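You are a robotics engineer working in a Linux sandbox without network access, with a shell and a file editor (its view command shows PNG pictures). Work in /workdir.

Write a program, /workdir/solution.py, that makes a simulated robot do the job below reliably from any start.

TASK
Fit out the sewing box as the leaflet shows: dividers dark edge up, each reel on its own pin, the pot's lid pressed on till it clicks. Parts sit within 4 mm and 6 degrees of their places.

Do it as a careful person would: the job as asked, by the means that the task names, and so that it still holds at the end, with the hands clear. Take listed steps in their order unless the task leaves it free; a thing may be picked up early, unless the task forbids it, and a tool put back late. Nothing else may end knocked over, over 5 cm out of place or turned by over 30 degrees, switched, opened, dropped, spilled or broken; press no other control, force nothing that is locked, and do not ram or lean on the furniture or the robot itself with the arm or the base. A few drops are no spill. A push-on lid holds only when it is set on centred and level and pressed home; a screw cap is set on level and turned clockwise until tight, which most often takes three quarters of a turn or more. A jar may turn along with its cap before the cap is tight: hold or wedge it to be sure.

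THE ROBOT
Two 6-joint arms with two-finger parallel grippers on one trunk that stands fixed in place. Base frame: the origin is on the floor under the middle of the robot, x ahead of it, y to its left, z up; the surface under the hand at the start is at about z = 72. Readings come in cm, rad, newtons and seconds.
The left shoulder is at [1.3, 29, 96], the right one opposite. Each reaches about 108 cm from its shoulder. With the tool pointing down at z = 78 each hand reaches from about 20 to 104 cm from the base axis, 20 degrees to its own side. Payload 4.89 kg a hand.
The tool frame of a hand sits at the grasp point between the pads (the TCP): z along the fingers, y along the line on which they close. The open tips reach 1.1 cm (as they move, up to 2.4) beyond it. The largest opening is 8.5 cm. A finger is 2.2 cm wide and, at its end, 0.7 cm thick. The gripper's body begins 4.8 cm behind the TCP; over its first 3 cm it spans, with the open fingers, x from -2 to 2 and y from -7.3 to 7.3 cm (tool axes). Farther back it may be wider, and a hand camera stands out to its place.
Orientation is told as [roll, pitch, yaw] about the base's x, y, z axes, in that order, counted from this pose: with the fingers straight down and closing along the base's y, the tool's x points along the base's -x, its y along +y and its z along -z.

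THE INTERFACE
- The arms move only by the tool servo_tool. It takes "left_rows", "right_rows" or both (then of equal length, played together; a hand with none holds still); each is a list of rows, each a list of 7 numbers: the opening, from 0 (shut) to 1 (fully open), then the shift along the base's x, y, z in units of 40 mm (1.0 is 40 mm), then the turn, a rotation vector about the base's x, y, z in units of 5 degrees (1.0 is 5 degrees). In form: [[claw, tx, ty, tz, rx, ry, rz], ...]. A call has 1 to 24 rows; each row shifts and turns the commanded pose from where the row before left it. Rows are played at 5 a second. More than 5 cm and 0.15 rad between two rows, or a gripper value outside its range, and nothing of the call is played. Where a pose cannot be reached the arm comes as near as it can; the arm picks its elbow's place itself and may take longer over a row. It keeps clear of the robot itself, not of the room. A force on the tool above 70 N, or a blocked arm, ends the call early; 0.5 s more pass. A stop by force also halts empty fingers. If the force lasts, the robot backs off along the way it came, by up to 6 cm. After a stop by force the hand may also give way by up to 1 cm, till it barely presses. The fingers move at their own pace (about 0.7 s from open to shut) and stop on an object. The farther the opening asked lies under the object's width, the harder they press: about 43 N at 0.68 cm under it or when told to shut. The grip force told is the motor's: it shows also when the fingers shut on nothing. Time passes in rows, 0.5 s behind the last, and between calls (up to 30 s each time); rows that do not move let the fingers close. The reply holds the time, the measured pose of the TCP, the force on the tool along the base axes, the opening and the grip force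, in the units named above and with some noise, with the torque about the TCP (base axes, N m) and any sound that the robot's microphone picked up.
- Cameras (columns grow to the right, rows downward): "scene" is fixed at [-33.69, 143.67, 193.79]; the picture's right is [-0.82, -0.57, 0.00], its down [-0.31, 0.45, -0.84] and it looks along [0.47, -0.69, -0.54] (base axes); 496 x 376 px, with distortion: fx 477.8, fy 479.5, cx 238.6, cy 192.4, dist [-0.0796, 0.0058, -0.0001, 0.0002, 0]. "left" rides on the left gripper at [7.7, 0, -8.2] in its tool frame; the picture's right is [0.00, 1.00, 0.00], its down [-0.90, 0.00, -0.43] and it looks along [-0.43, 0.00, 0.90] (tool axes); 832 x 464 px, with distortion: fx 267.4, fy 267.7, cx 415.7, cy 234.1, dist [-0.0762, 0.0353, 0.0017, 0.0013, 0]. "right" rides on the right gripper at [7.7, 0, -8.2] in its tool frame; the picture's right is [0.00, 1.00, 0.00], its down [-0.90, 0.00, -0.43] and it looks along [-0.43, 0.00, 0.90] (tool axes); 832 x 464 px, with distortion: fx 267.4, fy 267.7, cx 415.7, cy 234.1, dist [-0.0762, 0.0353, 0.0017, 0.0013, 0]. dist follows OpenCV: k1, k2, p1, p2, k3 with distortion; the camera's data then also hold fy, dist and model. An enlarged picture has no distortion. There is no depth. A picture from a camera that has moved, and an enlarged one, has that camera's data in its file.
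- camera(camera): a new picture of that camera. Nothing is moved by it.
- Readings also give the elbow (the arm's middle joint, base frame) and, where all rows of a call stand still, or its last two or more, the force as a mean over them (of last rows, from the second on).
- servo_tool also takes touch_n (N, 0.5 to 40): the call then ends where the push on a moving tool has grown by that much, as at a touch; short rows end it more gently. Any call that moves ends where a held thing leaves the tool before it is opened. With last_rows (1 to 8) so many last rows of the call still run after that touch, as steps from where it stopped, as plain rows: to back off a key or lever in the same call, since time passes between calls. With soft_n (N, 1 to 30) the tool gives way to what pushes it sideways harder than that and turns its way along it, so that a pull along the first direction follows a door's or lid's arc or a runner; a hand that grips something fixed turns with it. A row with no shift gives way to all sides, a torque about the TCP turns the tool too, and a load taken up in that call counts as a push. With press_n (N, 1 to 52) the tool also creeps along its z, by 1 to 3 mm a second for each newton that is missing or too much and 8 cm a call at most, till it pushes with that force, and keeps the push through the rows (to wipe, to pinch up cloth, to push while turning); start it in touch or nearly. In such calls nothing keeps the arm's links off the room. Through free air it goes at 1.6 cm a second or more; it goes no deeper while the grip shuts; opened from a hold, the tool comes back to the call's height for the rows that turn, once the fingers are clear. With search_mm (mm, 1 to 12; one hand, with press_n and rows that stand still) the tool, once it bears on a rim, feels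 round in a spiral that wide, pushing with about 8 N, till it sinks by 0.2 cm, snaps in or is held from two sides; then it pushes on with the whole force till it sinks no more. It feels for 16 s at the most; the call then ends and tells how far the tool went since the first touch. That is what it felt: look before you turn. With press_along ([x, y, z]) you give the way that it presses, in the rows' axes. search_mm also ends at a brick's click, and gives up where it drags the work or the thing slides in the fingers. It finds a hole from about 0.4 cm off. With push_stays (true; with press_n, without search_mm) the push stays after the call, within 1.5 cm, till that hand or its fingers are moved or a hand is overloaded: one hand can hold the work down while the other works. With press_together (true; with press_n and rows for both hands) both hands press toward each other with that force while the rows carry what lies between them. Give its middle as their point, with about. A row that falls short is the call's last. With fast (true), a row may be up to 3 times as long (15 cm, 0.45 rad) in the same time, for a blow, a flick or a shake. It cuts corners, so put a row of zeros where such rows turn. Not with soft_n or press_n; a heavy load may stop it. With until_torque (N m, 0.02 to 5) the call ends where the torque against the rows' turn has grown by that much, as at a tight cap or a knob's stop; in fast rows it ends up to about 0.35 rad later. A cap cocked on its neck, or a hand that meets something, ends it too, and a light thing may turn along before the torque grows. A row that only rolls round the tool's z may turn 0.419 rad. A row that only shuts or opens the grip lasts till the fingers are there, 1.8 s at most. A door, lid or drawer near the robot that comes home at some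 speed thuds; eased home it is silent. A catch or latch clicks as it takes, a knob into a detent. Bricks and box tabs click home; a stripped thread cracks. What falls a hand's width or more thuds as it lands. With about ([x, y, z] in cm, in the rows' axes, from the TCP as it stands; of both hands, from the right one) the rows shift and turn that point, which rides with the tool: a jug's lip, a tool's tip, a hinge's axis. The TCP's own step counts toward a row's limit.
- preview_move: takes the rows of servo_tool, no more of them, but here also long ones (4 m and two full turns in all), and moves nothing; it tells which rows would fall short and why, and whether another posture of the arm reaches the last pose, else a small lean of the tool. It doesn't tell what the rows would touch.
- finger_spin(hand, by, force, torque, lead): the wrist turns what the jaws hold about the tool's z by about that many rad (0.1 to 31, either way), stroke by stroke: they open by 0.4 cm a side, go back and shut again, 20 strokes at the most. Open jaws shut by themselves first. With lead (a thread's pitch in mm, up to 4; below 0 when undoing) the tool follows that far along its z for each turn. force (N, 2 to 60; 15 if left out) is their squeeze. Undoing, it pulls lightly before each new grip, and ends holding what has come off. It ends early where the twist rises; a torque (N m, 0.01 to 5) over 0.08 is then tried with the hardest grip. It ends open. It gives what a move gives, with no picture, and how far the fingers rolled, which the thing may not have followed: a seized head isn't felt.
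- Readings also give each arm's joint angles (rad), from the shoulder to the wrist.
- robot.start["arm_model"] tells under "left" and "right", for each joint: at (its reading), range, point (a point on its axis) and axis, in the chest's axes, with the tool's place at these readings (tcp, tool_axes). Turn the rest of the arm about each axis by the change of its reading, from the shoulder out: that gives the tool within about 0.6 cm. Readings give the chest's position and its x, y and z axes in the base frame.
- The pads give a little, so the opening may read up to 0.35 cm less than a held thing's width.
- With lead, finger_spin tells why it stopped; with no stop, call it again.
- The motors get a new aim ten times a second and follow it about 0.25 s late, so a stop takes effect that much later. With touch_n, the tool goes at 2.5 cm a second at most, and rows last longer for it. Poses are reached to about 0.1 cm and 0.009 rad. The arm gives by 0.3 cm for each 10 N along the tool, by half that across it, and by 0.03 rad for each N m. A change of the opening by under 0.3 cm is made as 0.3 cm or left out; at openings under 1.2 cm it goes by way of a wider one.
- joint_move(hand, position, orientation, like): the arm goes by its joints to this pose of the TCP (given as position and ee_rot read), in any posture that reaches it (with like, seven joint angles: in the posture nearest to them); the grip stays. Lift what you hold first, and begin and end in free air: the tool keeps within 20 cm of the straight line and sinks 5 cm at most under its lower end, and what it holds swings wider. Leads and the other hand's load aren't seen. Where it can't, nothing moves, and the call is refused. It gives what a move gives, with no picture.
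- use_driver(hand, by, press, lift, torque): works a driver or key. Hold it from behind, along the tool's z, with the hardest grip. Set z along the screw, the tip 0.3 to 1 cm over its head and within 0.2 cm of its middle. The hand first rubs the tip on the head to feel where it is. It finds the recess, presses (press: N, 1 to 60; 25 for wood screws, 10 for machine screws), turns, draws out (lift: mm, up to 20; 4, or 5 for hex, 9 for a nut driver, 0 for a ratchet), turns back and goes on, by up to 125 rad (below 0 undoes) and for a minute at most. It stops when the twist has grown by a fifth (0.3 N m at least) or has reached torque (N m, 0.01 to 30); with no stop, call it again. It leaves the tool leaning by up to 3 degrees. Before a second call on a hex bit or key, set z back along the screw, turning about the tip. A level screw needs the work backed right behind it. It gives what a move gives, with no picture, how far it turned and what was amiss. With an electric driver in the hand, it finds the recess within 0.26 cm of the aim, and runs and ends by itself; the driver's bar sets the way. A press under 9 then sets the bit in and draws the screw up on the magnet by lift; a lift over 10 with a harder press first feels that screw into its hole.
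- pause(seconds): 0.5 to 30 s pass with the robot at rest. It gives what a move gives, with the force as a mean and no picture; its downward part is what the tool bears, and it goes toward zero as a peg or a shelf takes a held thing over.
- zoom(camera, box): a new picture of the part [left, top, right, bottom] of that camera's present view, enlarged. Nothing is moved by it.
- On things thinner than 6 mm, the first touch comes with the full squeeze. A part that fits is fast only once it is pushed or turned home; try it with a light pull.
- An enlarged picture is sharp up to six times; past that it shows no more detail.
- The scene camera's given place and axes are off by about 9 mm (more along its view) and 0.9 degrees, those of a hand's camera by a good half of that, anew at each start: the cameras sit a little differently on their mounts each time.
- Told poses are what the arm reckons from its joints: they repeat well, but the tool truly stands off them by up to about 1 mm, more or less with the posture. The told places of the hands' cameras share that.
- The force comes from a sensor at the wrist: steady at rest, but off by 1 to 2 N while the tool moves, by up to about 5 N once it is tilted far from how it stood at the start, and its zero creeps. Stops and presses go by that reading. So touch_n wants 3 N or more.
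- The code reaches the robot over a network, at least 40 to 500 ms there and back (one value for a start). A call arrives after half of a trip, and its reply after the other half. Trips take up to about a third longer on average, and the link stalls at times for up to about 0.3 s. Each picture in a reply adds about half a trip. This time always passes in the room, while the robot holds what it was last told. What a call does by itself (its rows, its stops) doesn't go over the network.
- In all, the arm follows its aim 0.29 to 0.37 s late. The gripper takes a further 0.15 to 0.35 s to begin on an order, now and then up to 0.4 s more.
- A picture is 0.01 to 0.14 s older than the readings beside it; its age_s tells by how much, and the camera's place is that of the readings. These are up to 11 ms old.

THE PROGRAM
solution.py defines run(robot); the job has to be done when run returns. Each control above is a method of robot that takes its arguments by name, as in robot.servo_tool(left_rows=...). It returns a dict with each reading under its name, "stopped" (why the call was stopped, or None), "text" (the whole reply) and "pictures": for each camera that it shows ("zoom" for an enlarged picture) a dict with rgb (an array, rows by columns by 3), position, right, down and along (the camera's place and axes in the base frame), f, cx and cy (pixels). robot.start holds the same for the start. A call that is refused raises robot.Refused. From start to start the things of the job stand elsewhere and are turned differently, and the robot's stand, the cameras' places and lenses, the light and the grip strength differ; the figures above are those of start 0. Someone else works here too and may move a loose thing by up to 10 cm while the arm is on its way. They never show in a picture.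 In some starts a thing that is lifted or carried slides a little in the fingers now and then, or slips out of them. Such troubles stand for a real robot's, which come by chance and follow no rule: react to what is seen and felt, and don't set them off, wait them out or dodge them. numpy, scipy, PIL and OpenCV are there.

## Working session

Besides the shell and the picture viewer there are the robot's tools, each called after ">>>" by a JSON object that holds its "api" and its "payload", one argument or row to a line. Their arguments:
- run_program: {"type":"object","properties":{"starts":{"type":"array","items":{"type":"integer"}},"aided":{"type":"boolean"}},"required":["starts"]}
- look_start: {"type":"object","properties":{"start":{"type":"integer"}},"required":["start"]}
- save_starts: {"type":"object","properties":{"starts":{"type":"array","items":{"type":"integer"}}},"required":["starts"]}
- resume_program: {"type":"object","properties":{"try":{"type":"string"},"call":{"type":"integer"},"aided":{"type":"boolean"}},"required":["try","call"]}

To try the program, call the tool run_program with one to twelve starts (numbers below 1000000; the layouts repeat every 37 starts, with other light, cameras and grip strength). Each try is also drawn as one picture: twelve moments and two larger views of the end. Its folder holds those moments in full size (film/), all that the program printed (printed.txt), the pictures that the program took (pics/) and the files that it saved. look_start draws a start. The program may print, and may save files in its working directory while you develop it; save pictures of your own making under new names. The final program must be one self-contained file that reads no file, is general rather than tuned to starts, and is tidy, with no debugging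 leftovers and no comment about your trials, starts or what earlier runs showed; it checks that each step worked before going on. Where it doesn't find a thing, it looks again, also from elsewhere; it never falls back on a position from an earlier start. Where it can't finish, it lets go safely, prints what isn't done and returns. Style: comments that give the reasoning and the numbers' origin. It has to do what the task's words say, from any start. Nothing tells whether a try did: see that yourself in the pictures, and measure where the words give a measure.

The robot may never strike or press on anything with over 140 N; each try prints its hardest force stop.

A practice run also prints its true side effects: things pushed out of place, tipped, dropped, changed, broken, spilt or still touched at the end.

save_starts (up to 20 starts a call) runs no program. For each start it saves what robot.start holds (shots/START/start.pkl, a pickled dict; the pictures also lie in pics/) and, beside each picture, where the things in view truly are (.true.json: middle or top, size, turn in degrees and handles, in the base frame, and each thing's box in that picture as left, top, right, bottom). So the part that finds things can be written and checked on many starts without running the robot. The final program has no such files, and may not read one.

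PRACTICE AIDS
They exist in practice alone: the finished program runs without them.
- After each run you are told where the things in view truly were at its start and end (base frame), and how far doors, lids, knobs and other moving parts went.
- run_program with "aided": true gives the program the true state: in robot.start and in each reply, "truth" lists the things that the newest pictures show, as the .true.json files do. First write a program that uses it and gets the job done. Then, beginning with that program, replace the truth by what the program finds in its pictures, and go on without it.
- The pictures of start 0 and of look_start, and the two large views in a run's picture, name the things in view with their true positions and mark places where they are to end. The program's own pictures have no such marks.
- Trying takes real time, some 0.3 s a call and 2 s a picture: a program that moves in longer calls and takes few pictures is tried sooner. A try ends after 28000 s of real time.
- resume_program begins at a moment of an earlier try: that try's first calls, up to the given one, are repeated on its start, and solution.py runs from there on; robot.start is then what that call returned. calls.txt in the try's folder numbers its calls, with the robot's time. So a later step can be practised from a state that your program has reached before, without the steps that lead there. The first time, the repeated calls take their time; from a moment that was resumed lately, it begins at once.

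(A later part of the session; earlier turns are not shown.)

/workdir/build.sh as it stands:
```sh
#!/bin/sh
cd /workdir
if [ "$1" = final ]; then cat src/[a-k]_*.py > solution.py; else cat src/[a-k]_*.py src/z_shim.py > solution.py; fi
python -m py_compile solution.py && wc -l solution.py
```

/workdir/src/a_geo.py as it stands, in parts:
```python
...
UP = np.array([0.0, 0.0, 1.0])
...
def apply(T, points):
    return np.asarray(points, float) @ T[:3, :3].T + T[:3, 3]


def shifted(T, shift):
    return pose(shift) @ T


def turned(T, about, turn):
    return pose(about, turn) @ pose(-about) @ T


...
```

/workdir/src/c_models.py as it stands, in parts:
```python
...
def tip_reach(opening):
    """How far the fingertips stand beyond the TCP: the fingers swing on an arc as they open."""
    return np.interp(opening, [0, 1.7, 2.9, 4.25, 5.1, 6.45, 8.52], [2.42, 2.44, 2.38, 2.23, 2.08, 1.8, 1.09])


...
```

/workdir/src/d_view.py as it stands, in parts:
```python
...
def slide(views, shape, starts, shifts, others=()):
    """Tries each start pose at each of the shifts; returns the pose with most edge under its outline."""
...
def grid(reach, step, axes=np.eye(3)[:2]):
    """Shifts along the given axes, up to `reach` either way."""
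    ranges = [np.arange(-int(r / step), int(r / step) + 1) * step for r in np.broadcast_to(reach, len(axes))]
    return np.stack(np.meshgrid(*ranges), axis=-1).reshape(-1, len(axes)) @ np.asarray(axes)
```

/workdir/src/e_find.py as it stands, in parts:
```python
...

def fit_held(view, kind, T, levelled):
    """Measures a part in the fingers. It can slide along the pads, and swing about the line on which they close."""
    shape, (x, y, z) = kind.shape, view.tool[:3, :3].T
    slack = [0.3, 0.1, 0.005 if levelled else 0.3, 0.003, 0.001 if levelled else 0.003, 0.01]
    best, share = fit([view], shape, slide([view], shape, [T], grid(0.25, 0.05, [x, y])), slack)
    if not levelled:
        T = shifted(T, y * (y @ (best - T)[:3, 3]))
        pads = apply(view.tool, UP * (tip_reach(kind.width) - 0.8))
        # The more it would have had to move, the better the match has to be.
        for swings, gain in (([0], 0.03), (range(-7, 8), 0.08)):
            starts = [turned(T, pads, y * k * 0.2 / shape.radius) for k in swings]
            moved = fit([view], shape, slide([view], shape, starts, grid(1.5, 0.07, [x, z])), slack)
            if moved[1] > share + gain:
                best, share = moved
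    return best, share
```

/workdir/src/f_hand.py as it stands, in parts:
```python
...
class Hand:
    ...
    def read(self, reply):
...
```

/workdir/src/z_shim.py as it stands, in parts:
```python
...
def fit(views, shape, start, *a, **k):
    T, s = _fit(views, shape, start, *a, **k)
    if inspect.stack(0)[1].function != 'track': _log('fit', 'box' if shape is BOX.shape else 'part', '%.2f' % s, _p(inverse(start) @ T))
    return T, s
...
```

```bash
cd /workdir && cat src/f_hand.py src/z_shim.py dev.py lg.sh show.py held.py
```

```text
# --------------------------------------------------------------------------- an arm

OPEN = 8.52  # the opening that a gripper value of 1 gives
STILL = (np.zeros(3), np.zeros(3))


class Trouble(Exception):
    """A step did not work out. The caller looks at what there is and tries anew."""


class Hand:
    """One arm with its gripper and its camera. `T` is the tool's measured pose."""

    def __init__(self, robot, name):
        self.robot, self.name = robot, name
        model = robot.start["arm_model"][name]
        points, axes = np.array(model["point"]), np.array(model["axis"])
        self.base = points[0] + robot.start["chest position"]
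        self.span = norm(np.cross(points[[3, 4]] - points[[1, 3]], axes[1])).sum()
        self.offset = (points[5] - points[0]) @ axes[1]
        self.knuckle = abs((points[6] - points[5]) @ axes[5])
        self.length = abs((model["tcp"] - points[5]) @ axes[6])
        self.asked, self.sounds = OPEN, []
        self.read(robot.start)
        self.lens = robot.start["pictures"][name]
        self.mount = inverse(self.T) @ told_camera(self.lens)
        # These are found by Job.calibrate.
        self.correction, self.gains, self.table, self.calibrated = np.eye(4), np.ones(3), TABLE, False

    def read(self, reply):
        self.T = pose(reply[self.name + "_position"])
        self.T[:3, :3] = Rotation.from_euler("xyz", reply[self.name + "_ee_rot"]).as_matrix() @ np.diag([-1, 1, -1])
        self.opening = reply[self.name + "_opening"]
        self.force = np.array(reply[self.name + "_wrist_force"])
        self.torque = np.array(reply[self.name + "_wrist_torque"])
        self.sounds += [text for text in reply["text"].splitlines() if text.startswith("heard")]
        return reply["stopped"]

    def bearing(self, T):
        """The direction of the upright plane in which the arm bends, and the wrist as seen from the base."""
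        wrist = T[:3, 3] - self.length * T[:3, 2] - self.base
        return np.arctan2(wrist[1], wrist[0]) - np.arcsin(np.clip(self.offset / norm(wrist[:2]), -1, 1)), wrist

    def roll(self, T):
        return wrap(heading_of(T) - self.bearing(T)[0])

    def reaches(self, T):
        """Whether the elbow stays short of straight and of folded (12 cm), and the wrist of its stops (3.05 rad)."""
        bearing, wrist = self.bearing(T)
        side = np.array([-np.sin(bearing), np.cos(bearing), 0])
        knuckle = np.cross(T[:3, 2], side)
        stretch = norm(wrist - self.offset * side - self.knuckle * knuckle / norm(knuckle))
        return 14 < stretch < self.span - 1.5 and abs(self.roll(T)) < 2.7

    def play(self, steps, **options):
        """Plays (shift, turn) steps in the tool's units of 4 cm and 5 degrees. Returns why it stopped early."""
        claw = min(max(self.asked / OPEN, 0), 1)
        rows = [[float(x) for x in (claw, *(shift / 4), *(np.degrees(turn) / 5))] for shift, turn in steps]
        for k in range(0, len(rows), 24):
            stopped = self.read(self.robot.servo_tool(**{self.name + "_rows": rows[k:k + 24]}, **options))
            if stopped:
                return stopped
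        return None

    def path(self, goals, pace):
        """Steps along straight lines; the tool rolls the way round that avoids the wrist's stops."""
        steps = []
        for A, B in zip([self.T, *goals], goals):
            first, last = (self.bearing(T)[0] + self.roll(T) for T in (A, B))
            tilt = turn_between(pose(turn=-UP * first) @ A, pose(turn=-UP * last) @ B)
            shift = B[:3, 3] - A[:3, 3]
            n = int(max(norm(shift) / pace, np.hypot(last - first, norm(tilt)) / min(0.12, pace / 15))) + 1
            stages = [pose(turn=UP * (first + (last - first) * t)) @ pose(turn=tilt * t) for t in np.linspace(0, 1, n + 1)]
            steps += [(shift / n, turn_between(a, b)) for a, b in zip(stages, stages[1:])]
        return steps

    def go(self, *goals, pace=3.0):
        """Moves through free air and makes sure that it got there."""
        for legs in (goals, goals[-1:]):
            stopped = self.play(self.path(legs, pace) + [STILL])
            if stopped:
                raise Trouble(f"the {self.name} arm was stopped: {stopped}")
            if norm((self.T - goals[-1])[:3, 3]) < 0.3:
                return
        raise Trouble(f"the {self.name} arm did not get to its goal")

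    def feel(self, *goals, force=5.0, pace=0.2):
        """Moves slowly and stops at a touch; returns whether it met something."""
        return self.play(self.path(goals, pace), touch_n=force) is not None

    def settle(self, goal, tolerance=0.035):
        """Works off what friction in the joints leaves over; a gain under 1 keeps that from hunting."""
        for _ in range(6):
            shift, turn = (goal - self.T)[:3, 3], turn_between(self.T, goal)
            if norm(shift[:2]) < tolerance and abs(shift[2]) < 0.08 and abs(turn).max() < 0.007:
                return
            self.play([(0.7 * shift, 0.6 * turn * (abs(turn) > 0.004))])
            tolerance += 0.005

    def jaws(self, width):
        self.asked = width
        self.play([STILL, STILL])

    def view_pose(self, point, heading, lean, distance):
        """The pose that shows `point` 14 degrees off the camera's axis, where the fingers do not hide it."""
        T = tool_pose((0, 0, 0), heading, lean)
        sight = distance * np.array([0, -np.sin(rad(14)), np.cos(rad(14))])
        return shifted(T, point - apply(T @ self.mount, sight))

    def look(self, points=None, margin=1.0):
        """A picture, enlarged so that it just holds the points with a margin in cm."""
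        size = np.array(self.lens["rgb"].shape[1::-1])
        low, high = np.zeros(2), size
        if points is not None:
            q = apply(inverse(self.T @ self.mount @ self.correction), points)
            scale, centre = self.lens["f"] / np.maximum(q[:, 2:], 1), [self.lens["cx"], self.lens["cy"]]
            low = np.clip(((q[:, :2] - margin) * scale).min(axis=0) + centre, 0, size)
            high = np.clip(((q[:, :2] + margin) * scale).max(axis=0) + centre, 0, size)
        half = size / 2 * np.clip(((high - low) / size).max(), 1 / 6, 1)
        middle = np.clip((low + high) / 2, half, size - half)
        reply = self.robot.zoom(camera=self.name, box=[int(x) for x in (*(middle - half), *(middle + half))])
        picture = reply["pictures"]["zoom"]
        self.T = told_camera(picture) @ inverse(self.mount)
        return View(picture, self.correction, self.gains, self.T, self.opening)


# ---- DEV SHIM
import pickle, inspect, time as _time
np.set_printoptions(precision=2, suppress=True, linewidth=200)
_REC = []; _LOG = open('log.txt', 'w'); _S = dict(t=0, depth=0, truth=None, calls=0, job=None)
def _log(*a): print('%5.0f c%-4d' % (_S['t'], _S['calls']) + '  ' * _S['depth'], *a, file=_LOG, flush=True)
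def _p(T): return '%s%s' % (T[:3, 3].round(2), np.degrees(Rotation.from_matrix(T[:3, :3]).as_euler('xyz')).round(1))
class _Robot:
    def __init__(s, r): s.r = r; s.start = r.start; s.Refused = r.Refused
    def __getattr__(s, n):
        def f(**k):
            _S['calls'] += 1
            r = getattr(s.r, n)(**k); _S['t'] = r.get('time', _S['t']); _S['reply'] = r
            for l in r['text'].splitlines():
                if l.startswith('heard'): _log('!', l)
            if r.get('stopped') and 'as much as' not in r['stopped']: _log('! STOP', r['stopped'])
            return r
        return f
def _wrap(cls, name, after=None, before=True):
    f = getattr(cls, name)
    def g(s, *a, **k):
        if before: _log(name, *[x.name for x in a if hasattr(x, 'name')])
        _S['depth'] += before
        try: r = f(s, *a, **k)
        except Trouble as e:
            if not getattr(e, 'told', 0): _log('! TROUBLE', e); e.told = 1
            raise
        finally: _S['depth'] -= before
        if after: after(s, r, *a, **k)
        return r
    setattr(cls, name, g)
def _look(h, v, *a, **k):
    r = _S['reply']; j = _S['job']; part = getattr(j, 'part', None)
    tag = [f.function for f in inspect.stack(0) if f.function not in ('g', '_look', '<listcomp>')][0]
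    _REC.append(dict(tag=tag, part=part and part.name, hand=h.name, T=h.T, opening=h.opening, truth=r.get('truth'), corr=h.correction, gains=h.gains, table=h.table, box=j.box, held=j.held, call=_S['calls'],
        parts={p.name: (p.seat, p.pose, p.fitted) for p in j.parts}, pic={k: x for k, x in r['pictures']['zoom'].items() if k != 'rgb'}))
    _log('look', len(_REC) - 1, tag)
def _state(h):
    j = _S['job']
    return 'F%s M%s op %.2f ' % (h.force, h.torque, h.opening) + (_p(inverse(j.box @ j.part.seat) @ h.T @ j.held) if j.held is not None else 'z %.2f' % (h.T[2, 3] - h.table))
_fit, _track = fit, track
def fit(views, shape, start, *a, **k):
    T, s = _fit(views, shape, start, *a, **k)
    if inspect.stack(0)[1].function != 'track': _log('fit', 'box' if shape is BOX.shape else 'part', '%.2f' % s, _p(inverse(start) @ T))
    return T, s
def track(views, kind, start, *a, **k):
    q, T = _track(views, kind, start, *a, **k)
    if inspect.stack(0)[1].function != 'locate': _log('track', 'box' if kind is BOX else 'part', '%.2f' % q, _p(inverse(start) @ T))
    return q, T
_locate = locate
def locate(views, kind, *a, **k):
    F = _locate(views, kind, *a, **k)
    if F and F[0][0] > .4 or kind is BOX: _log('locate', next((p.name for p in _S['job'].parts if p.kind is kind), 'box'), *['%.2f%s' % (q, T[:3, 3].round(1)) for q, T in F[:4] if q > .35])
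    return F
_wrap(Hand, 'look', _look, False)
_wrap(Hand, 'feel', lambda h, r, *a, **k: _log('feel', r, k, _state(h)), False)
_wrap(Hand, 'settle', lambda h, r, *a, **k: _log('settle', _state(h)), False)
_wrap(Hand, 'jaws', lambda h, r, *a, **k: _log('jaws', a, _state(h)), False)
_wrap(Job, 'calibrate', lambda j, r, *a: _log('calibrated', j.hand.name, _p(j.hand.correction), 'box', _p(j.box), j.hand.gains))
_wrap(Job, 'measure_held', lambda j, r, *a, **k: _log('held', _p(j.held), _state(j.hand)), False)
_wrap(Job, 'plan', lambda j, r, *a, **k: _log('plan', j.hand.name, _p(r)), False)
for _n in 'find_box survey take line_up lower lower_divider check_seat press_lid recover fit_part inspect stand_up press_down'.split():
    if hasattr(Job, _n): _wrap(Job, _n)
_wrap(Job, '__init__', lambda j, r, *a: _S.update(job=j), False)
_run = run
def run(robot):
    t0 = _time.process_time()
    try: _run(_Robot(robot))
    finally: pickle.dump(_REC, open('rec.pkl', 'wb')); _log('cpu', _time.process_time() - t0)
import glob
for f in sorted(glob.glob('/workdir/src/[a-k]_*.py')):exec(compile(open(f).read(),f,'exec'))
from data import *
import time,sys
from scipy.optimize import least_squares
np.set_printoptions(precision=3,suppress=True,linewidth=170)
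def mkview(r,corr=np.eye(4),gains=np.ones(3)):
    p=dict(r['pic']);p['rgb']=rgb(r)
    if 'dist' in p:
        K=np.array([[p['f'],0,p['cx']],[0,p['fy'],p['cy']],[0,0,1]]);K2=K.copy();K2[1,1]=p['f']
        p['rgb']=cv2.undistort(p['rgb'],K,np.array(p['dist']),None,K2)
    v=View(p,corr,gains,r['T'],r['opening']);v.raw=p['rgb'];v.rec=r;return v
def tp(t):return pose([*t['centre'][:2],t['foot_top_z'][0]],UP*rad(t['yaw']))
def truth(r,name):return [tp(t) for t in r['truth'] if t['name']==name]
def draw(v,things,others=(),k=1,crop=None):
    im=cv2.resize(v.raw,None,fx=k,fy=k,interpolation=cv2.INTER_CUBIC);allp=[]
    for i,(sh,T) in enumerate(things):
        P,n,m,w=v.match(sh,T,list(others)+[t for j,t in enumerate(things) if j!=i],.08)[:4]
        for p,e in zip(v.project(P),m):
            q=((p+.5)*k-.5);allp.append(q)
            cv2.circle(im,tuple(int(x) for x in np.round(q*8)),8,(0,255,0) if abs(e)<.04 else (255,0,255),-1,cv2.LINE_AA,3)
    if crop and allp:
        a=np.array(allp);c=(a.min(0)+a.max(0))/2;s=crop/(np.ptp(a,axis=0).max()*1.3+10)
        im=cv2.warpAffine(im,np.array([[s,0,crop/2-s*c[0]],[0,s,crop/2-s*c[1]]]),(crop,crop))
    return im[::-1,::-1].copy()
def save(ims,cols=2,name='a'):
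    h=max(i.shape[0] for i in ims);w=max(i.shape[1] for i in ims)
    W=np.zeros((h*((len(ims)+cols-1)//cols),w*cols,3),np.uint8)
    for k,i in enumerate(ims):W[h*(k//cols):h*(k//cols)+i.shape[0],w*(k%cols):w*(k%cols)+i.shape[1]]=i
    cv2.imwrite(f'/workdir/pics/{name}.png',W[...,::-1])
class Dims:
    def __init__(s,sh):
        s.sh=sh;s.rows={};s.sid=np.concatenate([[i]*len(q.edges) for i,q in enumerate(sh.solids)]).astype(int);s.cnt=np.zeros((len(sh.edges),2))
    def add(s,v,T,others=(),reach=.12):
        P,N,M,W,I=v.match(s.sh,T,others,reach);N=N@T[:3,:3];P=apply(inverse(T),P)
        for p,n,m,i in zip(P,N,M,I):
            s.cnt[i]+=[1,abs(m)<.05]
            if not np.isfinite(m):continue
            e=s.sh.edges[i];so=s.sh.solids[s.sid[i]];r=np.zeros(6)
            if len(so.planes)==6:
                for q in(e[6:9],e[9:12]):
                    k=abs(q).argmax();r[2*k+(q[k]>0)]=n[k]
            else:
                c=so.corners.mean(0);rd=(p-c)*[1,1,0];rd/=norm(rd);z0,z1=so.corners[:,2].min(),so.corners[:,2].max();t=np.clip((p[2]-z0)/(z1-z0),0,1)
                r[:2]=n[:2];r[2]=(1-t)*(n@rd);r[3]=t*(n@rd)
                if e[11]:r[4+(e[11]>0)]=n[2]
            s.rows.setdefault(s.sid[i],[]).append([*r,m])
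    def show(s):
        for i,r in sorted(s.rows.items()):
            r=np.array(r);x=least_squares(lambda x:np.r_[r[:,:6]@x+r[:,6],x*.7],np.zeros(6),loss='cauchy',f_scale=.03).x
            so=s.sh.solids[i];c=so.corners;k=s.cnt[s.sid==i].sum(0)
            if len(so.planes)==6:base=np.c_[c.min(0),c.max(0)].ravel()
            else:m=c.mean(0);base=np.r_[m[:2],norm((c[0]-m)[:2]),norm((c[-1]-m)[:2]),c[0,2],c[-1,2]]
            print(i,'B' if len(so.planes)==6 else 'R',(base+x).round(2),len(r),round(k[1]/k[0],2))

if os.path.exists('/workdir/pics/a.png'):os.remove('/workdir/pics/a.png')
PARTS={p.name:p for p in leaflet()}
def rv(r):return mkview(r,r['corr'],r['gains'])
TN={'pincushion':'pincushion block','thimble':'brass thimble','lid':'button pot lid'}
def tname(n):return TN.get(n,n.split(' ',1)[1] if 'divider' in n else n.replace('reel','cotton reel'))
def scene(r,but=None):
    th=[(BOX.shape,r['box'])] if r['box'] is not None else []
    for n,(seat,X,F) in r['parts'].items():
        sh=PARTS[n].kind.shape
        if n==but:continue
        if n==r['part'] and r['held'] is not None:th.append((sh,r['T']@r['held']))
        elif F is not None:th.append((sh,r['box']@F))
        elif X is not None:th.append((sh,X))
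    return th
def label(im,t):im=im.copy();cv2.putText(im,str(t),(3,16),0,.55,(0,0,0),3);cv2.putText(im,str(t),(3,16),0,.55,(255,255,255),1);return im
#!/bin/sh
# lg.sh run from to
sed -n "/$2/,/$3/p" /workdir/runs/$1/log.txt | sed -E 's/ +/ /g; s/\[ /[/g; s/ \]/]/g; s/-?0\. /0 /g; s/-?0\.\]/0]/g; s/([[ -])0\./\1./g; s/\{.force.: ([0-9]+), .pace.: [0-9.]+\}/f\1/; s/^ [0-9]+ //'
from dev import *
R=load('runs/'+sys.argv[1]);ims=[]
for a in sys.argv[2:]:
    r=R[int(a.rstrip('r'))];v=rv(r);ims.append(label(v.raw[::-1,::-1] if a[-1]=='r' else draw(v,scene(r)),f"{a} {r['tag']} {r['part']}"))
save(ims)
from dev import *
O={}
for run in sys.argv[1:]:
    R=load(run);prev=None
    for i,r in enumerate(R):
        if r['tag']=='measure_held' and R[i-1]['tag']=='measure_held' and R[i-2]['tag']=='recheck':
            k=PARTS[r['part']].kind;v=rv(r);T=r['T']@r['held']
            X,s=fit_held(v,k,T,False);c=apply(T,k.shape.middle)
            t=min([t for t in r['truth'] if t['name']==tname(r['part'])],key=lambda t:norm(t['centre']-c),default=None)
            if t is None:continue
            e=(t['centre']-c+UP*(r['table']-72))@T[:3,:3];d=(apply(X,k.shape.middle)-c)@T[:3,:3]
            X2,s2=fit_held(v,k,shifted(T,UP*.45),False);d2=(apply(X2,k.shape.middle)-c)@T[:3,:3]
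            O.setdefault(tname(r['part']).split()[0 if 'div' in r['part'] else -1],[]).append([s,*d,np.degrees(turn_between(T,X)@T[:3,1]),*e,t['tilt'],*(d2-d)[[0,2]],i,int(run.split('start')[1])])
np.set_printoptions(precision=2)
for k,o in O.items():
    o=np.array(o);odd=(abs(o[:,5:8]).max(1)>.2)|(abs(o[:,1:4]).max(1)>.2)|(abs(o[:,9:11]).max(1)>.1)|(o[:,8]>1)|(abs(o[:,4])>1)|(o[:,0]<.65)
    print(k,len(o),'mean',o[~odd,:5].mean(0),'sd',o[~odd,:5].std(0))
    for q in o[odd]:print('   ',int(q[-1]),int(q[-2]),q[:1],q[1:5],'true',q[5:9],'re',q[9:11])
```

```bash
cd /workdir && cat src/g_job.py
```

```text
# --------------------------------------------------------------------------- the job

CLEAR = 7.5  # over the table nothing stands higher than the pincushion in the box, 6.6 cm


@dataclass(eq=False)
class Part:
    name: str
    kind: Kind
    seat: np.ndarray  # where it belongs, in the box's frame
    side: int  # the side of the box on which it is looked for first
    pose: np.ndarray = None  # where it was last seen while loose
    fitted: np.ndarray = None  # where it sits in the box's frame, once that has been checked
    avoid: list = field(default_factory=list)  # headings from which taking it has failed


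def leaflet():
    """The parts and their places, in the leaflet's order."""
    def seat(column, row, z=FLOOR, yaw=np.pi / 2):
        return pose((column * PITCH_X, row * PITCH_Y, z), UP * yaw)

    parts = [Part(f"{name} long divider", LONG, seat(0, row, yaw=0), -1) for name, row in (("back", 0.5), ("front", -0.5))]
    parts += [Part(f"{name} short divider", SHORT, seat(column, 0), -1) for name, column in (("left", -0.5), ("right", 0.5))]
    for row, colours in ((1, ("red", "orange", "yellow")), (0, ("green", "blue", "purple"))):
        parts += [Part(f"{colour} reel", reel_kind(colour), seat(k - 1, row), 1) for k, colour in enumerate(colours)]
    return parts + [Part("pincushion", CUSHION, seat(-0.996, -0.995), 1), Part("button pot", POT, seat(0, -1), 1),
                    Part("thimble", THIMBLE, seat(1, -1, PEG_TOP - 2.0), 1), Part("lid", LID, seat(0, -1, 4.45), 1)]


def twins(kind, T):
    """All the poses in which the thing looks as it does at T."""
    return [T @ pose(turn=UP * a) for a in np.arange(0, 6.28, kind.period or rad(15))]


def grip_pose(kind, lean):
    """The tool's pose in the part's frame. The pads, 1.1 cm to each side, are centred on what they cover."""
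    lowest = kind.clear + 1.1 * abs(np.sin(lean))
    middle = (lowest + min(kind.height, 4.4)) / 2
    return tool_pose((kind.grip_x, 0, middle), 0, lean) @ pose(UP * ((middle - lowest) / np.cos(lean) - tip_reach(kind.width)))


def deviation(kind, T, seat):
    """How far a part's middle is from its place, and by what angle it is off."""
    angle = min(norm(turn_between(X, seat)) for X in twins(kind, T)) if kind.period else np.arccos(min(T[:3, 2] @ seat[:3, 2], 1))
    return norm(apply(T - seat, kind.shape.middle)), angle


class Job:
    def __init__(self, robot):
        self.hands = [Hand(robot, name) for name in ("left", "right")]
        self.hand = self.hands[0]  # the one at work; the other is parked
        self.parts = leaflet()
        self.box = None
        self.held = None  # the pose, in the tool's frame, of the part in the fingers

    # ---- getting about

    @property
    def forward(self):
        return yaw_of(self.box) + np.pi / 2

    def contents(self, but=None):
        return [(p.kind.shape, self.box @ p.fitted) for p in self.parts if p is not but and p.fitted is not None]

    def things(self, but=None):
        loose = [(p.kind.shape, p.pose) for p in self.parts if p is not but and p.pose is not None]
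        return [(BOX.shape, self.box), *self.contents(but), *loose]

    def travel(self, goal):
        """Up, across and down, with the fingertips (2.5 cm under the TCP) above everything."""
        hand = self.hand
        lowest = hand.table + CLEAR + 2.5
        hand.go(at_height(hand.T, max(hand.T[2, 3], lowest)), at_height(goal, max(goal[2, 3], lowest)), goal)

    def park(self, hand):
        """Out to its own side, clear of the other arm and higher than the leaflet (27 cm)."""
        height = hand.table + 36
        rest = tool_pose((hand.base[0] + 40, hand.base[1] + 8 * np.sign(hand.base[1]), height), 0)
        rise = at_height(hand.T, height)
        for _ in range(10):
            if not hand.reaches(rise):
                rise = shifted(rise, 0.1 * (rest - rise)[:3, 3])
        hand.go(at_height(hand.T, max(hand.T[2, 3], hand.table + CLEAR + 2.5)), rise, rest, pace=4)

    def use(self, hand):
        if hand is not self.hand:
            self.park(self.hand)
            self.hand = hand
        if not hand.calibrated:
            self.calibrate()

    def nearest_hand(self, point):
        return min(self.hands, key=lambda hand: norm((point - hand.base)[:2]) - 10 * (hand is self.hand))

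    def view_from(self, point, turn, lean, distance):
        """Moves the camera over a point, leaning more or less where the reach wants that."""
        hand = self.hand
        for extra in (0, 10, -10, 20, -20, 30):
            goal = hand.view_pose(point, self.forward + rad(turn), rad(lean + extra), distance)
            if -25 <= lean + extra <= 45 and hand.reaches(goal):
                hand.asked = OPEN
                self.travel(goal)
                return True
        return False

    # ---- the box

    def find_box(self):
        """Looks out from the parking places, first ahead and then to the sides."""
        for turn in (0, -0.7, 0.7):
            found = []
            for hand in self.hands:
                self.park(hand)
                heading = turn * np.sign(hand.base[1])
                hand.go(tool_pose(hand.T[:3, 3], heading))
                ahead = pose(hand.T[:3, 3] + (15 * np.cos(heading), 15 * np.sin(heading), 0))
                found += locate([hand.look()], BOX, at_height(ahead, hand.table), 55, depth=1.8, count=2)
            quality, T = max(found, key=lambda sighting: sighting[0], default=(0, None))
            if quality > SEEN:
                self.box = T
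                return
        raise Trouble("the box is not in sight")

    def calibrate(self):
        """Finds how the camera truly sits on the hand: from all sides it must see the box in one place.

        Turning about the vertical shows its sideways errors, and leaning shows those along the tool.
        """
        hand, sightings, tints = self.hand, [], []
        rim = BOX.paint[0][1][::8]
        table = np.vstack([line((-10, y, 0), (10, y, 0), 20) for y in (-13, -12, -11, 11, 12, 13)])

        def misfit(x):
            box, correction = pose(x[:3], UP * x[3]), pose(x[4:7], x[7:])
            gaps = [apply(told @ correction @ seen - box, rim).ravel() / 0.05 for told, seen in sightings]
            # The mounts are stated to be off by about 0.5 cm and 0.5 degrees.
            return np.concatenate([*gaps, x[4:7] / 0.5, x[7:] / 0.01, [(x[2] - TABLE) / 0.3]])

        gap = np.inf
        for turn, lean, distance in ((0, 5, 32), (0, 30, 22), (70, 10, 25), (0, -15, 24), (-70, 10, 25), (-30, 25, 22), (30, 25, 22)):
            if len(sightings) == 5 or not self.view_from(apply(self.box, UP * 2.5), turn, lean, distance):
                continue
            view = hand.look(apply(self.box, BOX.shape.corners), 1 if sightings else 6)
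            found = locate([view], BOX, at_height(self.box, hand.table), 12, depth=1.8, count=1)
            if not found:
                continue
            self.box = self.box if found[0][0] < 0.4 else found[0][1]
            T, share = fit([view], BOX.shape, found[0][1], [1, 1, 1, 0.03, 0.03, 0.03], self.contents(), (0.3, 0.2, 0.12, 0.08, 0.06))
            if share > SEEN:
                sightings.append((view.told, inverse(view.camera) @ T))
                tints.append(view.colours(apply(T, table), [(BOX.shape, T)]) / hand.gains)
                x = least_squares(misfit, np.r_[T[:3, 3], yaw_of(T), np.zeros(6)], x_scale="jac").x
                self.box, hand.correction, hand.table = pose(x[:3], UP * x[3]), pose(x[4:7], x[7:]), x[2]
                gap = 0.05 * abs(misfit(x)[:-7]).max()
        if len(sightings) < 3 or gap > 0.25:
            raise Trouble(f"the {hand.name} camera's views of the box do not agree")
        tints = np.vstack(tints)
        hand.gains = np.clip(TABLE_TINT / np.median(tints / (tints[:, :1] + 1e-3), axis=0), 0.85, 1.15)
        hand.calibrated = True

    def check_box(self, view):
        """Measures the box anew. It is light, and gives way a little at each part."""
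        if not self.refit_box(view):
            for _, T in locate([view], BOX, self.box, 14, depth=0, count=2)[:1]:
                before, self.box = self.box, T
                if self.refit_box(view):
                    return
                self.box = before
            raise Trouble("the box is not where it was")

    def refit_box(self, view):
        _, T = track([view], BOX, self.box, self.blockers(), 0.4)
        T, share = fit([view], BOX.shape, T, [0.2, 0.2, 0.1, 0.002, 0.002, 0.02], self.blockers(), (0.08, 0.06))
        if share > SEEN:
            self.box = pose(apply(T, UP * RIM) - UP * RIM, UP * yaw_of(T))
        return share > SEEN

    def blockers(self):
        return self.contents() + ([] if self.held is None else [(self.part.kind.shape, self.hand.T @ self.held)])

    # ---- finding and taking a part

    def survey(self, point, turn=0, reach=14):
        """Looks at a patch of the table from two places and notes all the loose parts on it."""
        self.use(self.nearest_hand(point))
        hand, rest = self.hand, pose((*point[:2], self.hand.table + TRAY_FLOOR), UP * self.forward)
        patch = apply(rest, [(x, y, z) for x in (-reach, reach) for y in (-reach, reach) for z in (0, 3)])
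        views = [hand.look(patch, 0) for lean in (0, 25) if self.view_from(rest[:3, 3], turn, lean, 2.2 * reach)]
        waiting = [p for p in self.parts if p.fitted is None]
        for part in waiting:
            if views and part.pose is not None and norm((part.pose - rest)[:2, 3]) < reach + 2:
                part.pose = None
        kinds = dict.fromkeys(p.kind for p in waiting if p.pose is None)
        found = [(*sighting, kind) for kind in kinds
                 for sighting in locate(views, kind, rest, reach + 2, self.things(), count=4 if kind in (LONG, SHORT, THIMBLE) else 2)]
        # The surest sightings claim their room first; long dividers before the short ones that would fit into them.
        for quality, T, kind in sorted(found, key=lambda s: -s[0] - 0.1 * (s[2] is LONG)):
            part = next((p for p in waiting if p.kind is kind and p.pose is None), None)
            if part and quality > SEEN and not overlaps(kind.shape, T, self.things()):
                part.pose = self.set_down(T)

    def set_down(self, T):
        """Levels a measured pose on the table or a tray, whichever is nearer."""
        z = min(self.hand.table, self.hand.table + TRAY_FLOOR, key=lambda z: abs(z - T[2, 3]))
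        return pose((*T[:2, 3], z), UP * yaw_of(T))

    def find(self, part, hint):
        """Searches where it was last, on its side of the box, and then all round."""
        def beside(x, y):
            return apply(self.box, (x * part.side, y, 0))

        searches = [] if hint is None else [(hint, 0, 14), (hint, 40, 18)]
        searches += [(beside(27, 2), 0, 14), (beside(27, 2), -40, 18)]
        searches += [(beside(x, y), 0, 16) for x, y in ((45, 2), (27, -16), (0, -16), (-27, 2))]
        for search in searches:
            if part.pose is None:
                self.survey(*search)
        if part.pose is None:
            raise Trouble("it is not in sight")

    def best_twin(self, hand, part, T, grip, opening, heading, avoid=()):
        """Of the like poses of a part, the one at which a grip has room and is reached; and its cost."""
        obstacles = np.vstack([apply(X, np.vstack([shape.edges[:, :3], shape.corners, shape.filling])) for shape, X in self.things(part)])
        obstacles = obstacles[norm(obstacles - T[:3, 3]) < 10]
        gripper, options = gripper_shape(opening), [(np.inf, T)]
        for X in twins(part.kind, T):
            tool = X @ grip
            if hand.reaches(tool) and hand.reaches(shifted(tool, UP * (CLEAR + 1))):
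                clash = gripper.depth(apply(inverse(tool), obstacles)).max(initial=-0.15) + 0.15
                cost = abs(wrap(heading_of(tool) - heading)) + 5 * clash
                cost += 2 * sum(abs(wrap(heading_of(tool) - failed)) < 0.6 for failed in avoid)
                options.append((cost, X))
        return min(options, key=lambda option: option[0])

    def plan(self, part):
        """Chooses the hand and the grip: upright if the reach allows, else leaning."""
        options = []
        for hand, lean in itertools.product(self.hands, rad([0, 5, 10, 15, 20, -10])):
            grip = grip_pose(part.kind, lean)
            # Facing the back of the box keeps the camera away from the leaflet.
            putting, seat = self.best_twin(hand, part, self.box @ part.seat, grip, part.kind.width + 0.5, self.forward - 0.1)
            taking, source = self.best_twin(hand, part, part.pose, grip, part.kind.width + 1.2, yaw_of(seat), part.avoid)
            cost = taking + putting + 2 * abs(lean) + 0.8 * (hand is not self.hand)
            options.append((cost, hand, grip, source, inverse(self.box) @ seat))
        cost, hand, grip, source, seat = min(options, key=lambda option: option[0])
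        if cost == np.inf:
            raise Trouble("no hand reaches both it and its place")
        part.pose, part.seat = source, seat
        self.use(hand)
        return grip

    def recheck(self, part, reach):
        """A close look at a loose part. Returns how far it is from where it was thought to be."""
        view = self.hand.look(apply(part.pose, part.kind.shape.corners), reach + 0.5)
        quality, T = track([view], part.kind, self.set_down(part.pose), self.things(part), reach)
        before, part.pose = part.pose, self.set_down(T)
        if quality < SEEN - 0.1:
            part.pose = None
            raise Trouble("it is no longer where it was")
        return norm(apply(part.pose - before, part.kind.shape.corners)[:, :2]).max()

    def take(self, part):
        kind = part.kind
        for _ in range(3):
            grip, hand = self.plan(part), self.hand
            hand.asked = min(kind.width + 3.5, OPEN)
            self.travel(at_height(part.pose @ grip, hand.table + CLEAR + 2.5))
            if self.recheck(part, 1.0) < 0.6:
                break
        goal = part.pose @ grip
        hand.asked = kind.width + 1.2
        hand.go(at_height(goal, hand.T[2, 3]))
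        hand.settle(at_height(goal, hand.T[2, 3]), 0.06)
        if hand.feel(goal, force=5, pace=0.4) and hand.T[2, 3] > goal[2, 3] + 0.3:
            part.avoid.append(heading_of(goal))
            raise Trouble("the fingers met something on their way down")
        if self.recheck(part, 0.5) > 0.35:
            raise Trouble("it has been moved")
        self.held = inverse(hand.T) @ part.pose
        hand.jaws(kind.width - 0.6)
        self.check_grip(part)
        self.source, part.pose = part.pose, None
        hand.go(shifted(hand.T, UP * 1.5), pace=0.6)

    def check_grip(self, part):
        if abs(self.hand.opening - part.kind.width) > 0.3:
            raise Trouble("it is not in the fingers")

    # ---- putting a part in

    def over_seat(self, part, height):
        """The tool pose that holds the part over its place, with its foot at this height over the table."""
        return self.box @ at_height(part.seat, height) @ inverse(self.held)

    def measure_held(self, part, levelled=False):
        """Measures the box and the part in the fingers from one camera pose, so that the camera's errors cancel."""
        hand, shape = self.hand, part.kind.shape
        self.check_grip(part)
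        wide = hand.look(apply(self.box, BOX.shape.corners))
        close = hand.look(apply(hand.T @ self.held, shape.edges[shape.edges[:, 0] < 2.5 - 6 * (shape.radius > 8), :3]))
        best, share = fit_held(close, part.kind, hand.T @ self.held, levelled)
        if share < 0.3:
            raise Trouble("it cannot be made out in the fingers")
        self.held = inverse(hand.T) @ best
        self.check_box(wide)

    def line_up(self, part):
        """Carries the part over its place and down to 1 cm above it, looking after each move."""
        hand = self.hand
        high = self.over_seat(part, CLEAR + 0.5)
        hand.go(at_height(hand.T, high[2, 3]), high, pace=2.5)
        goal = self.over_seat(part, part.kind.entry + 1.5)
        for _ in range(4):
            if hand.feel(goal, force=5, pace=0.4):
                hand.go(shifted(hand.T, UP * 1.0), pace=0.5)
            self.measure_held(part)
            goal = self.over_seat(part, part.kind.entry + 1.0)
            if norm((goal - hand.T)[:2, 3]) < 0.6 and norm(turn_between(hand.T, goal)) < 0.06:
                return
            high = self.over_seat(part, CLEAR + 0.5)
            hand.go(at_height(hand.T, high[2, 3]), high, pace=1.5)
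        raise Trouble("it does not come to rest over its place")

    def gap(self, part):
        """How far the held part's foot is above its seat."""
        return (self.hand.T @ self.held - self.box @ part.seat)[2, 3]

    def lower(self, part, nudge):
        """Straight down over a pin or into a compartment."""
        hand = self.hand
        start = shifted(self.over_seat(part, part.kind.entry + 0.35), nudge)
        hand.feel(start)
        hand.settle(start)
        end = shifted(hand.T, -UP * (self.gap(part) + 0.3))
        if not hand.feel(shifted(hand.T, -UP * 0.8), force=4, pace=0.1):
            hand.feel(end, force=5, pace=0.2)

    def lower_divider(self, part, nudge):
        """A divider has 0.4 mm of play at each end and no lead-in there, so it goes in one end first."""
        hand, half = self.hand, part.kind.shape.corners[:, 0].max()
        # Laid on the rim beside its grooves, it squares itself in the fingers and shows its true height.
        inward = -self.box[:3, :2] @ np.sign(part.seat[:2, 3].round(1))
        start = shifted(self.over_seat(part, RIM + 0.5), inward)
        hand.feel(at_height(start, hand.T[2, 3]), start)
        if not hand.feel(shifted(hand.T, -UP * 1.5), force=10, pace=0.12):
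            raise Trouble("it did not come down on the rim")
        T = hand.T @ self.held
        self.held = inverse(hand.T) @ pose((*T[:2, 3], self.box[2, 3] + RIM), UP * yaw_of(T))
        hand.go(shifted(hand.T, UP * 0.9), self.over_seat(part, RIM + 0.9), pace=0.5)
        self.measure_held(part, levelled=True)

        def slanted(height, push):
            """The near end's foot at this height and this far toward its wall; the far end 0.6 cm higher."""
            level = shifted(self.box @ at_height(part.seat, height) @ pose((-push, 0, 0)), nudge)
            return turned(level, apply(level, (-half, 0, 0)), -level[:3, 1] * 0.3 / half) @ inverse(self.held)

        hand.feel(slanted(RIM + 0.3, -0.13))
        hand.settle(slanted(RIM + 0.3, -0.13))
        if hand.feel(slanted(RIM - 0.3, -0.13), force=4, pace=0.1):
            return
        # With the near end pressed against its wall, the far end has all the play to itself.
        hand.feel(slanted(RIM - 0.3, 0.15), slanted(RIM - 1.0, 0.2), force=8, pace=0.1)
        hand.feel(shifted(self.over_seat(part, RIM - 1.1), nudge - 0.12 * (self.box @ part.seat)[:3, 0]), force=6, pace=0.1)
        hand.feel(shifted(hand.T, -UP * (self.gap(part) + 0.4)), force=9, pace=0.15)

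    def put_in(self, part):
        hand = self.hand
        for x, y in ((0, 0), (0, 0), (0.1, 0.1), (-0.1, -0.1), (0.1, -0.1), (-0.1, 0.1)):
            self.line_up(part)
            (self.lower_divider if part.kind in (LONG, SHORT) else self.lower)(part, self.box[:3, :2] @ (x, y))
            self.check_grip(part)
            if self.gap(part) < (0.25 if part.kind in (LONG, SHORT) else 0.35 if part.kind is LID else 0.6):
                part.pose = hand.T @ self.held
                self.let_go()
                return
        raise Trouble("it does not go into its place")

    def let_go(self):
        """Opens no wider than a compartment allows, and rises clear."""
        hand, self.held = self.hand, None
        hand.jaws(hand.opening + 0.55)
        hand.play(hand.path([at_height(hand.T, max(hand.T[2, 3], hand.table + CLEAR + 3.5))], 1.0) + [STILL])

    def check_seat(self, part):
        """Looks whether the part sits where it should: well within the task's 4 mm and 6 degrees."""
        hand, kind = self.hand, part.kind
        hand.jaws(OPEN)
        view = hand.look(apply(self.box, BOX.shape.corners))
        part.pose, part.fitted = None, part.seat
        self.check_box(view)
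        seat = self.box @ part.seat
        T, share = fit([view], kind.shape, seat, [0.15, 0.15, 0.1, 0.01, 0.02, 0.02], self.things(part), (0.3, 0.2, 0.1, 0.07))
        off, angle = deviation(kind, T, seat)
        if share < 0.4 or off > 0.3 or angle > rad(3):
            print(f"CHECK {part.name} {share:.2f} {off:.2f} {np.degrees(angle):.1f}")
        else:
            part.fitted = inverse(self.box) @ T

    def press_lid(self, part):
        """Presses on the lid's middle with both fingertips, harder each time, till it clicks."""
        hand = self.hand
        hand.jaws(1.5)
        top = apply(self.box @ part.fitted, UP * (LID.height + tip_reach(1.5)))
        goal = tool_pose(top, self.forward)
        self.travel(shifted(goal, UP * 1.5))
        hand.feel(shifted(goal, -UP * 0.5), force=4, pace=0.12)
        for force in (15, 25, 35, 45, 52):
            if not self.clicked():
                hand.play([STILL] * 6, press_n=force)
        hand.feel(shifted(hand.T, UP * 0.5), force=40)
        self.let_go()
        if not self.clicked():
            raise Trouble("it did not click")

    def clicked(self):
        return any("snap" in sound or "click" in sound for sound in self.hand.sounds)

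    def recover(self, part):
        """After a trouble: a part that is still held goes back to where it was taken; the hand rises clear."""
        hand = self.hand
        if self.held is not None and part.pose is None and abs(hand.opening - part.kind.width) < 0.3:
            back = self.source @ inverse(self.held)
            high = shifted(back, UP * CLEAR)
            hand.go(at_height(hand.T, high[2, 3]), high, pace=2.5)
            hand.settle(high)
            hand.feel(shifted(back, -UP * 0.5), pace=0.3)
            part.pose = self.source
        self.let_go()

    def fit_part(self, part):
        self.part, hint = part, None
        for _ in range(4):
            try:
                self.find(part, hint)
                self.take(part)
                self.hand.sounds.clear()
                self.put_in(part)
                self.check_seat(part)
                if part.kind is LID:
                    self.press_lid(part)
                return True
            except Trouble as trouble:
                print(f"{part.name}: {trouble}")
                hint = self.hand.T[:3, 3]
                self.recover(part)
        return False

    def work(self):
        self.find_box()
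        for part in self.parts:
            if not self.fit_part(part):
                break
        self.view_from(apply(self.box, UP * 2.5), 0, 5, 26)
        self.hand.look(apply(self.box, BOX.shape.corners))


def run(robot):
    Job(robot).work()
```

```bash
cd /workdir && python - <<'E'
import re
s=open('src/e_find.py').read()
i=s.index('def fit_held')
s=s[:i]+'''def fit_held(view, kind, T, levelled):
    """Measures a part in the fingers. It can slide along the pads, and swing about the line on which they close."""
    shape, y = kind.shape, view.tool[:3, 1]
    x = np.cross(y, UP)
    slack = [0.06, 0.1, 0.005 if levelled else 0.4, 0.003, 0.001 if levelled else 0.003, 0.01]
    shifts = grid((0.11, 0.16, 0 if levelled else 1.2), 0.05, [x, y, UP])
    best, share = fit([view], shape, slide([view], shape, [T], shifts[shifts[:, 2] < 0.6]), slack)
    T = shifted(T, y * (y @ (best - T)[:3, 3]))
    pads = apply(view.tool, UP * (tip_reach(kind.width) - 0.8))
    # Its weight pulls it straight down; any other move has to suit the picture clearly better.
    for swings, gain in () if levelled else (([0], 0.06), (range(-7, 8), 0.1)):
        starts = [turned(T, pads, y * k * 0.2 / shape.radius) for k in swings]
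        moved = fit([view], shape, slide([view], shape, starts, grid(1.5, 0.07, [x, UP])), slack)
        if moved[1] > share + gain:
            best, share = moved
    return best, share
'''
open('src/e_find.py','w').write(s)
E
cat data.py; ls runs; time python held.py runs/009*
```

```text
import pickle,glob,json,numpy as np,cv2,os
def load(run):
    R=pickle.load(open(run+'/rec.pkl','rb'))
    F=sorted((f for f in glob.glob(run+'/pics/*.png') if not os.path.basename(f).startswith('000_')),key=lambda f:int(os.path.basename(f).split('_')[0]))
    if len(F)!=len(R):print('count',run,len(F),len(R))
    for r,f in zip(R,F):r['file']=f
    return R
def rgb(r):return cv2.imread(r['file'])[...,::-1].copy()
003_start0
004_start0
005_start0
006_start0
006_start1
007_start1
007_start2
007_start24
007_start36
007_start4
007_start8
008_start2
009_start0
009_start3
long 4 mean [ 0.97 -0.   -0.02 -0.02 -0.01] sd [0.02 0.02 0.02 0.04 0.  ]
short 4 mean [ 0.98 -0.02 -0.    0.1   0.02] sd [0.03 0.05 0.02 0.03 0.  ]
    3 33 [1.] [0.02 0.02 0.21 0.01] true [ 0.04 -0.05 -0.04  0.  ] re [0.01 0.11]
reel 12 mean [ 0.96 -0.01  0.02  0.07 -0.09] sd [0.03 0.01 0.03 0.02 0.03]
block 3 mean [ 0.94  0.04  0.02 -0.06  0.01] sd [0.02 0.   0.01 0.02 0.03]
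    3 79 [0.92] [-0.01  0.05 -0.41 -0.01] true [-0.02  0.02 -0.41  0.  ] re [-0.  0.]
pot 2 mean [ 0.81 -0.02  0.03  0.09  0.02] sd [0.01 0.   0.01 0.02 0.02]
thimble 2 mean [ 0.89  0.    0.07 -0.01  0.02] sd [0. 0. 0. 0. 0.]
    0 92 [0.91] [-0.05 -0.02  0.01  0.  ] true [-0.   -0.01 -0.01  0.  ] re [ 0.08 -0.1 ]
lid 2 mean [ 0.99 -0.01  0.04 -0.06 -0.01] sd [0.   0.01 0.   0.06 0.01]
real	0m24.791s
user	0m25.845s
sys	0m1.356s
```

```bash
cd /workdir && ./build.sh
```

```text
1296 solution.py
```

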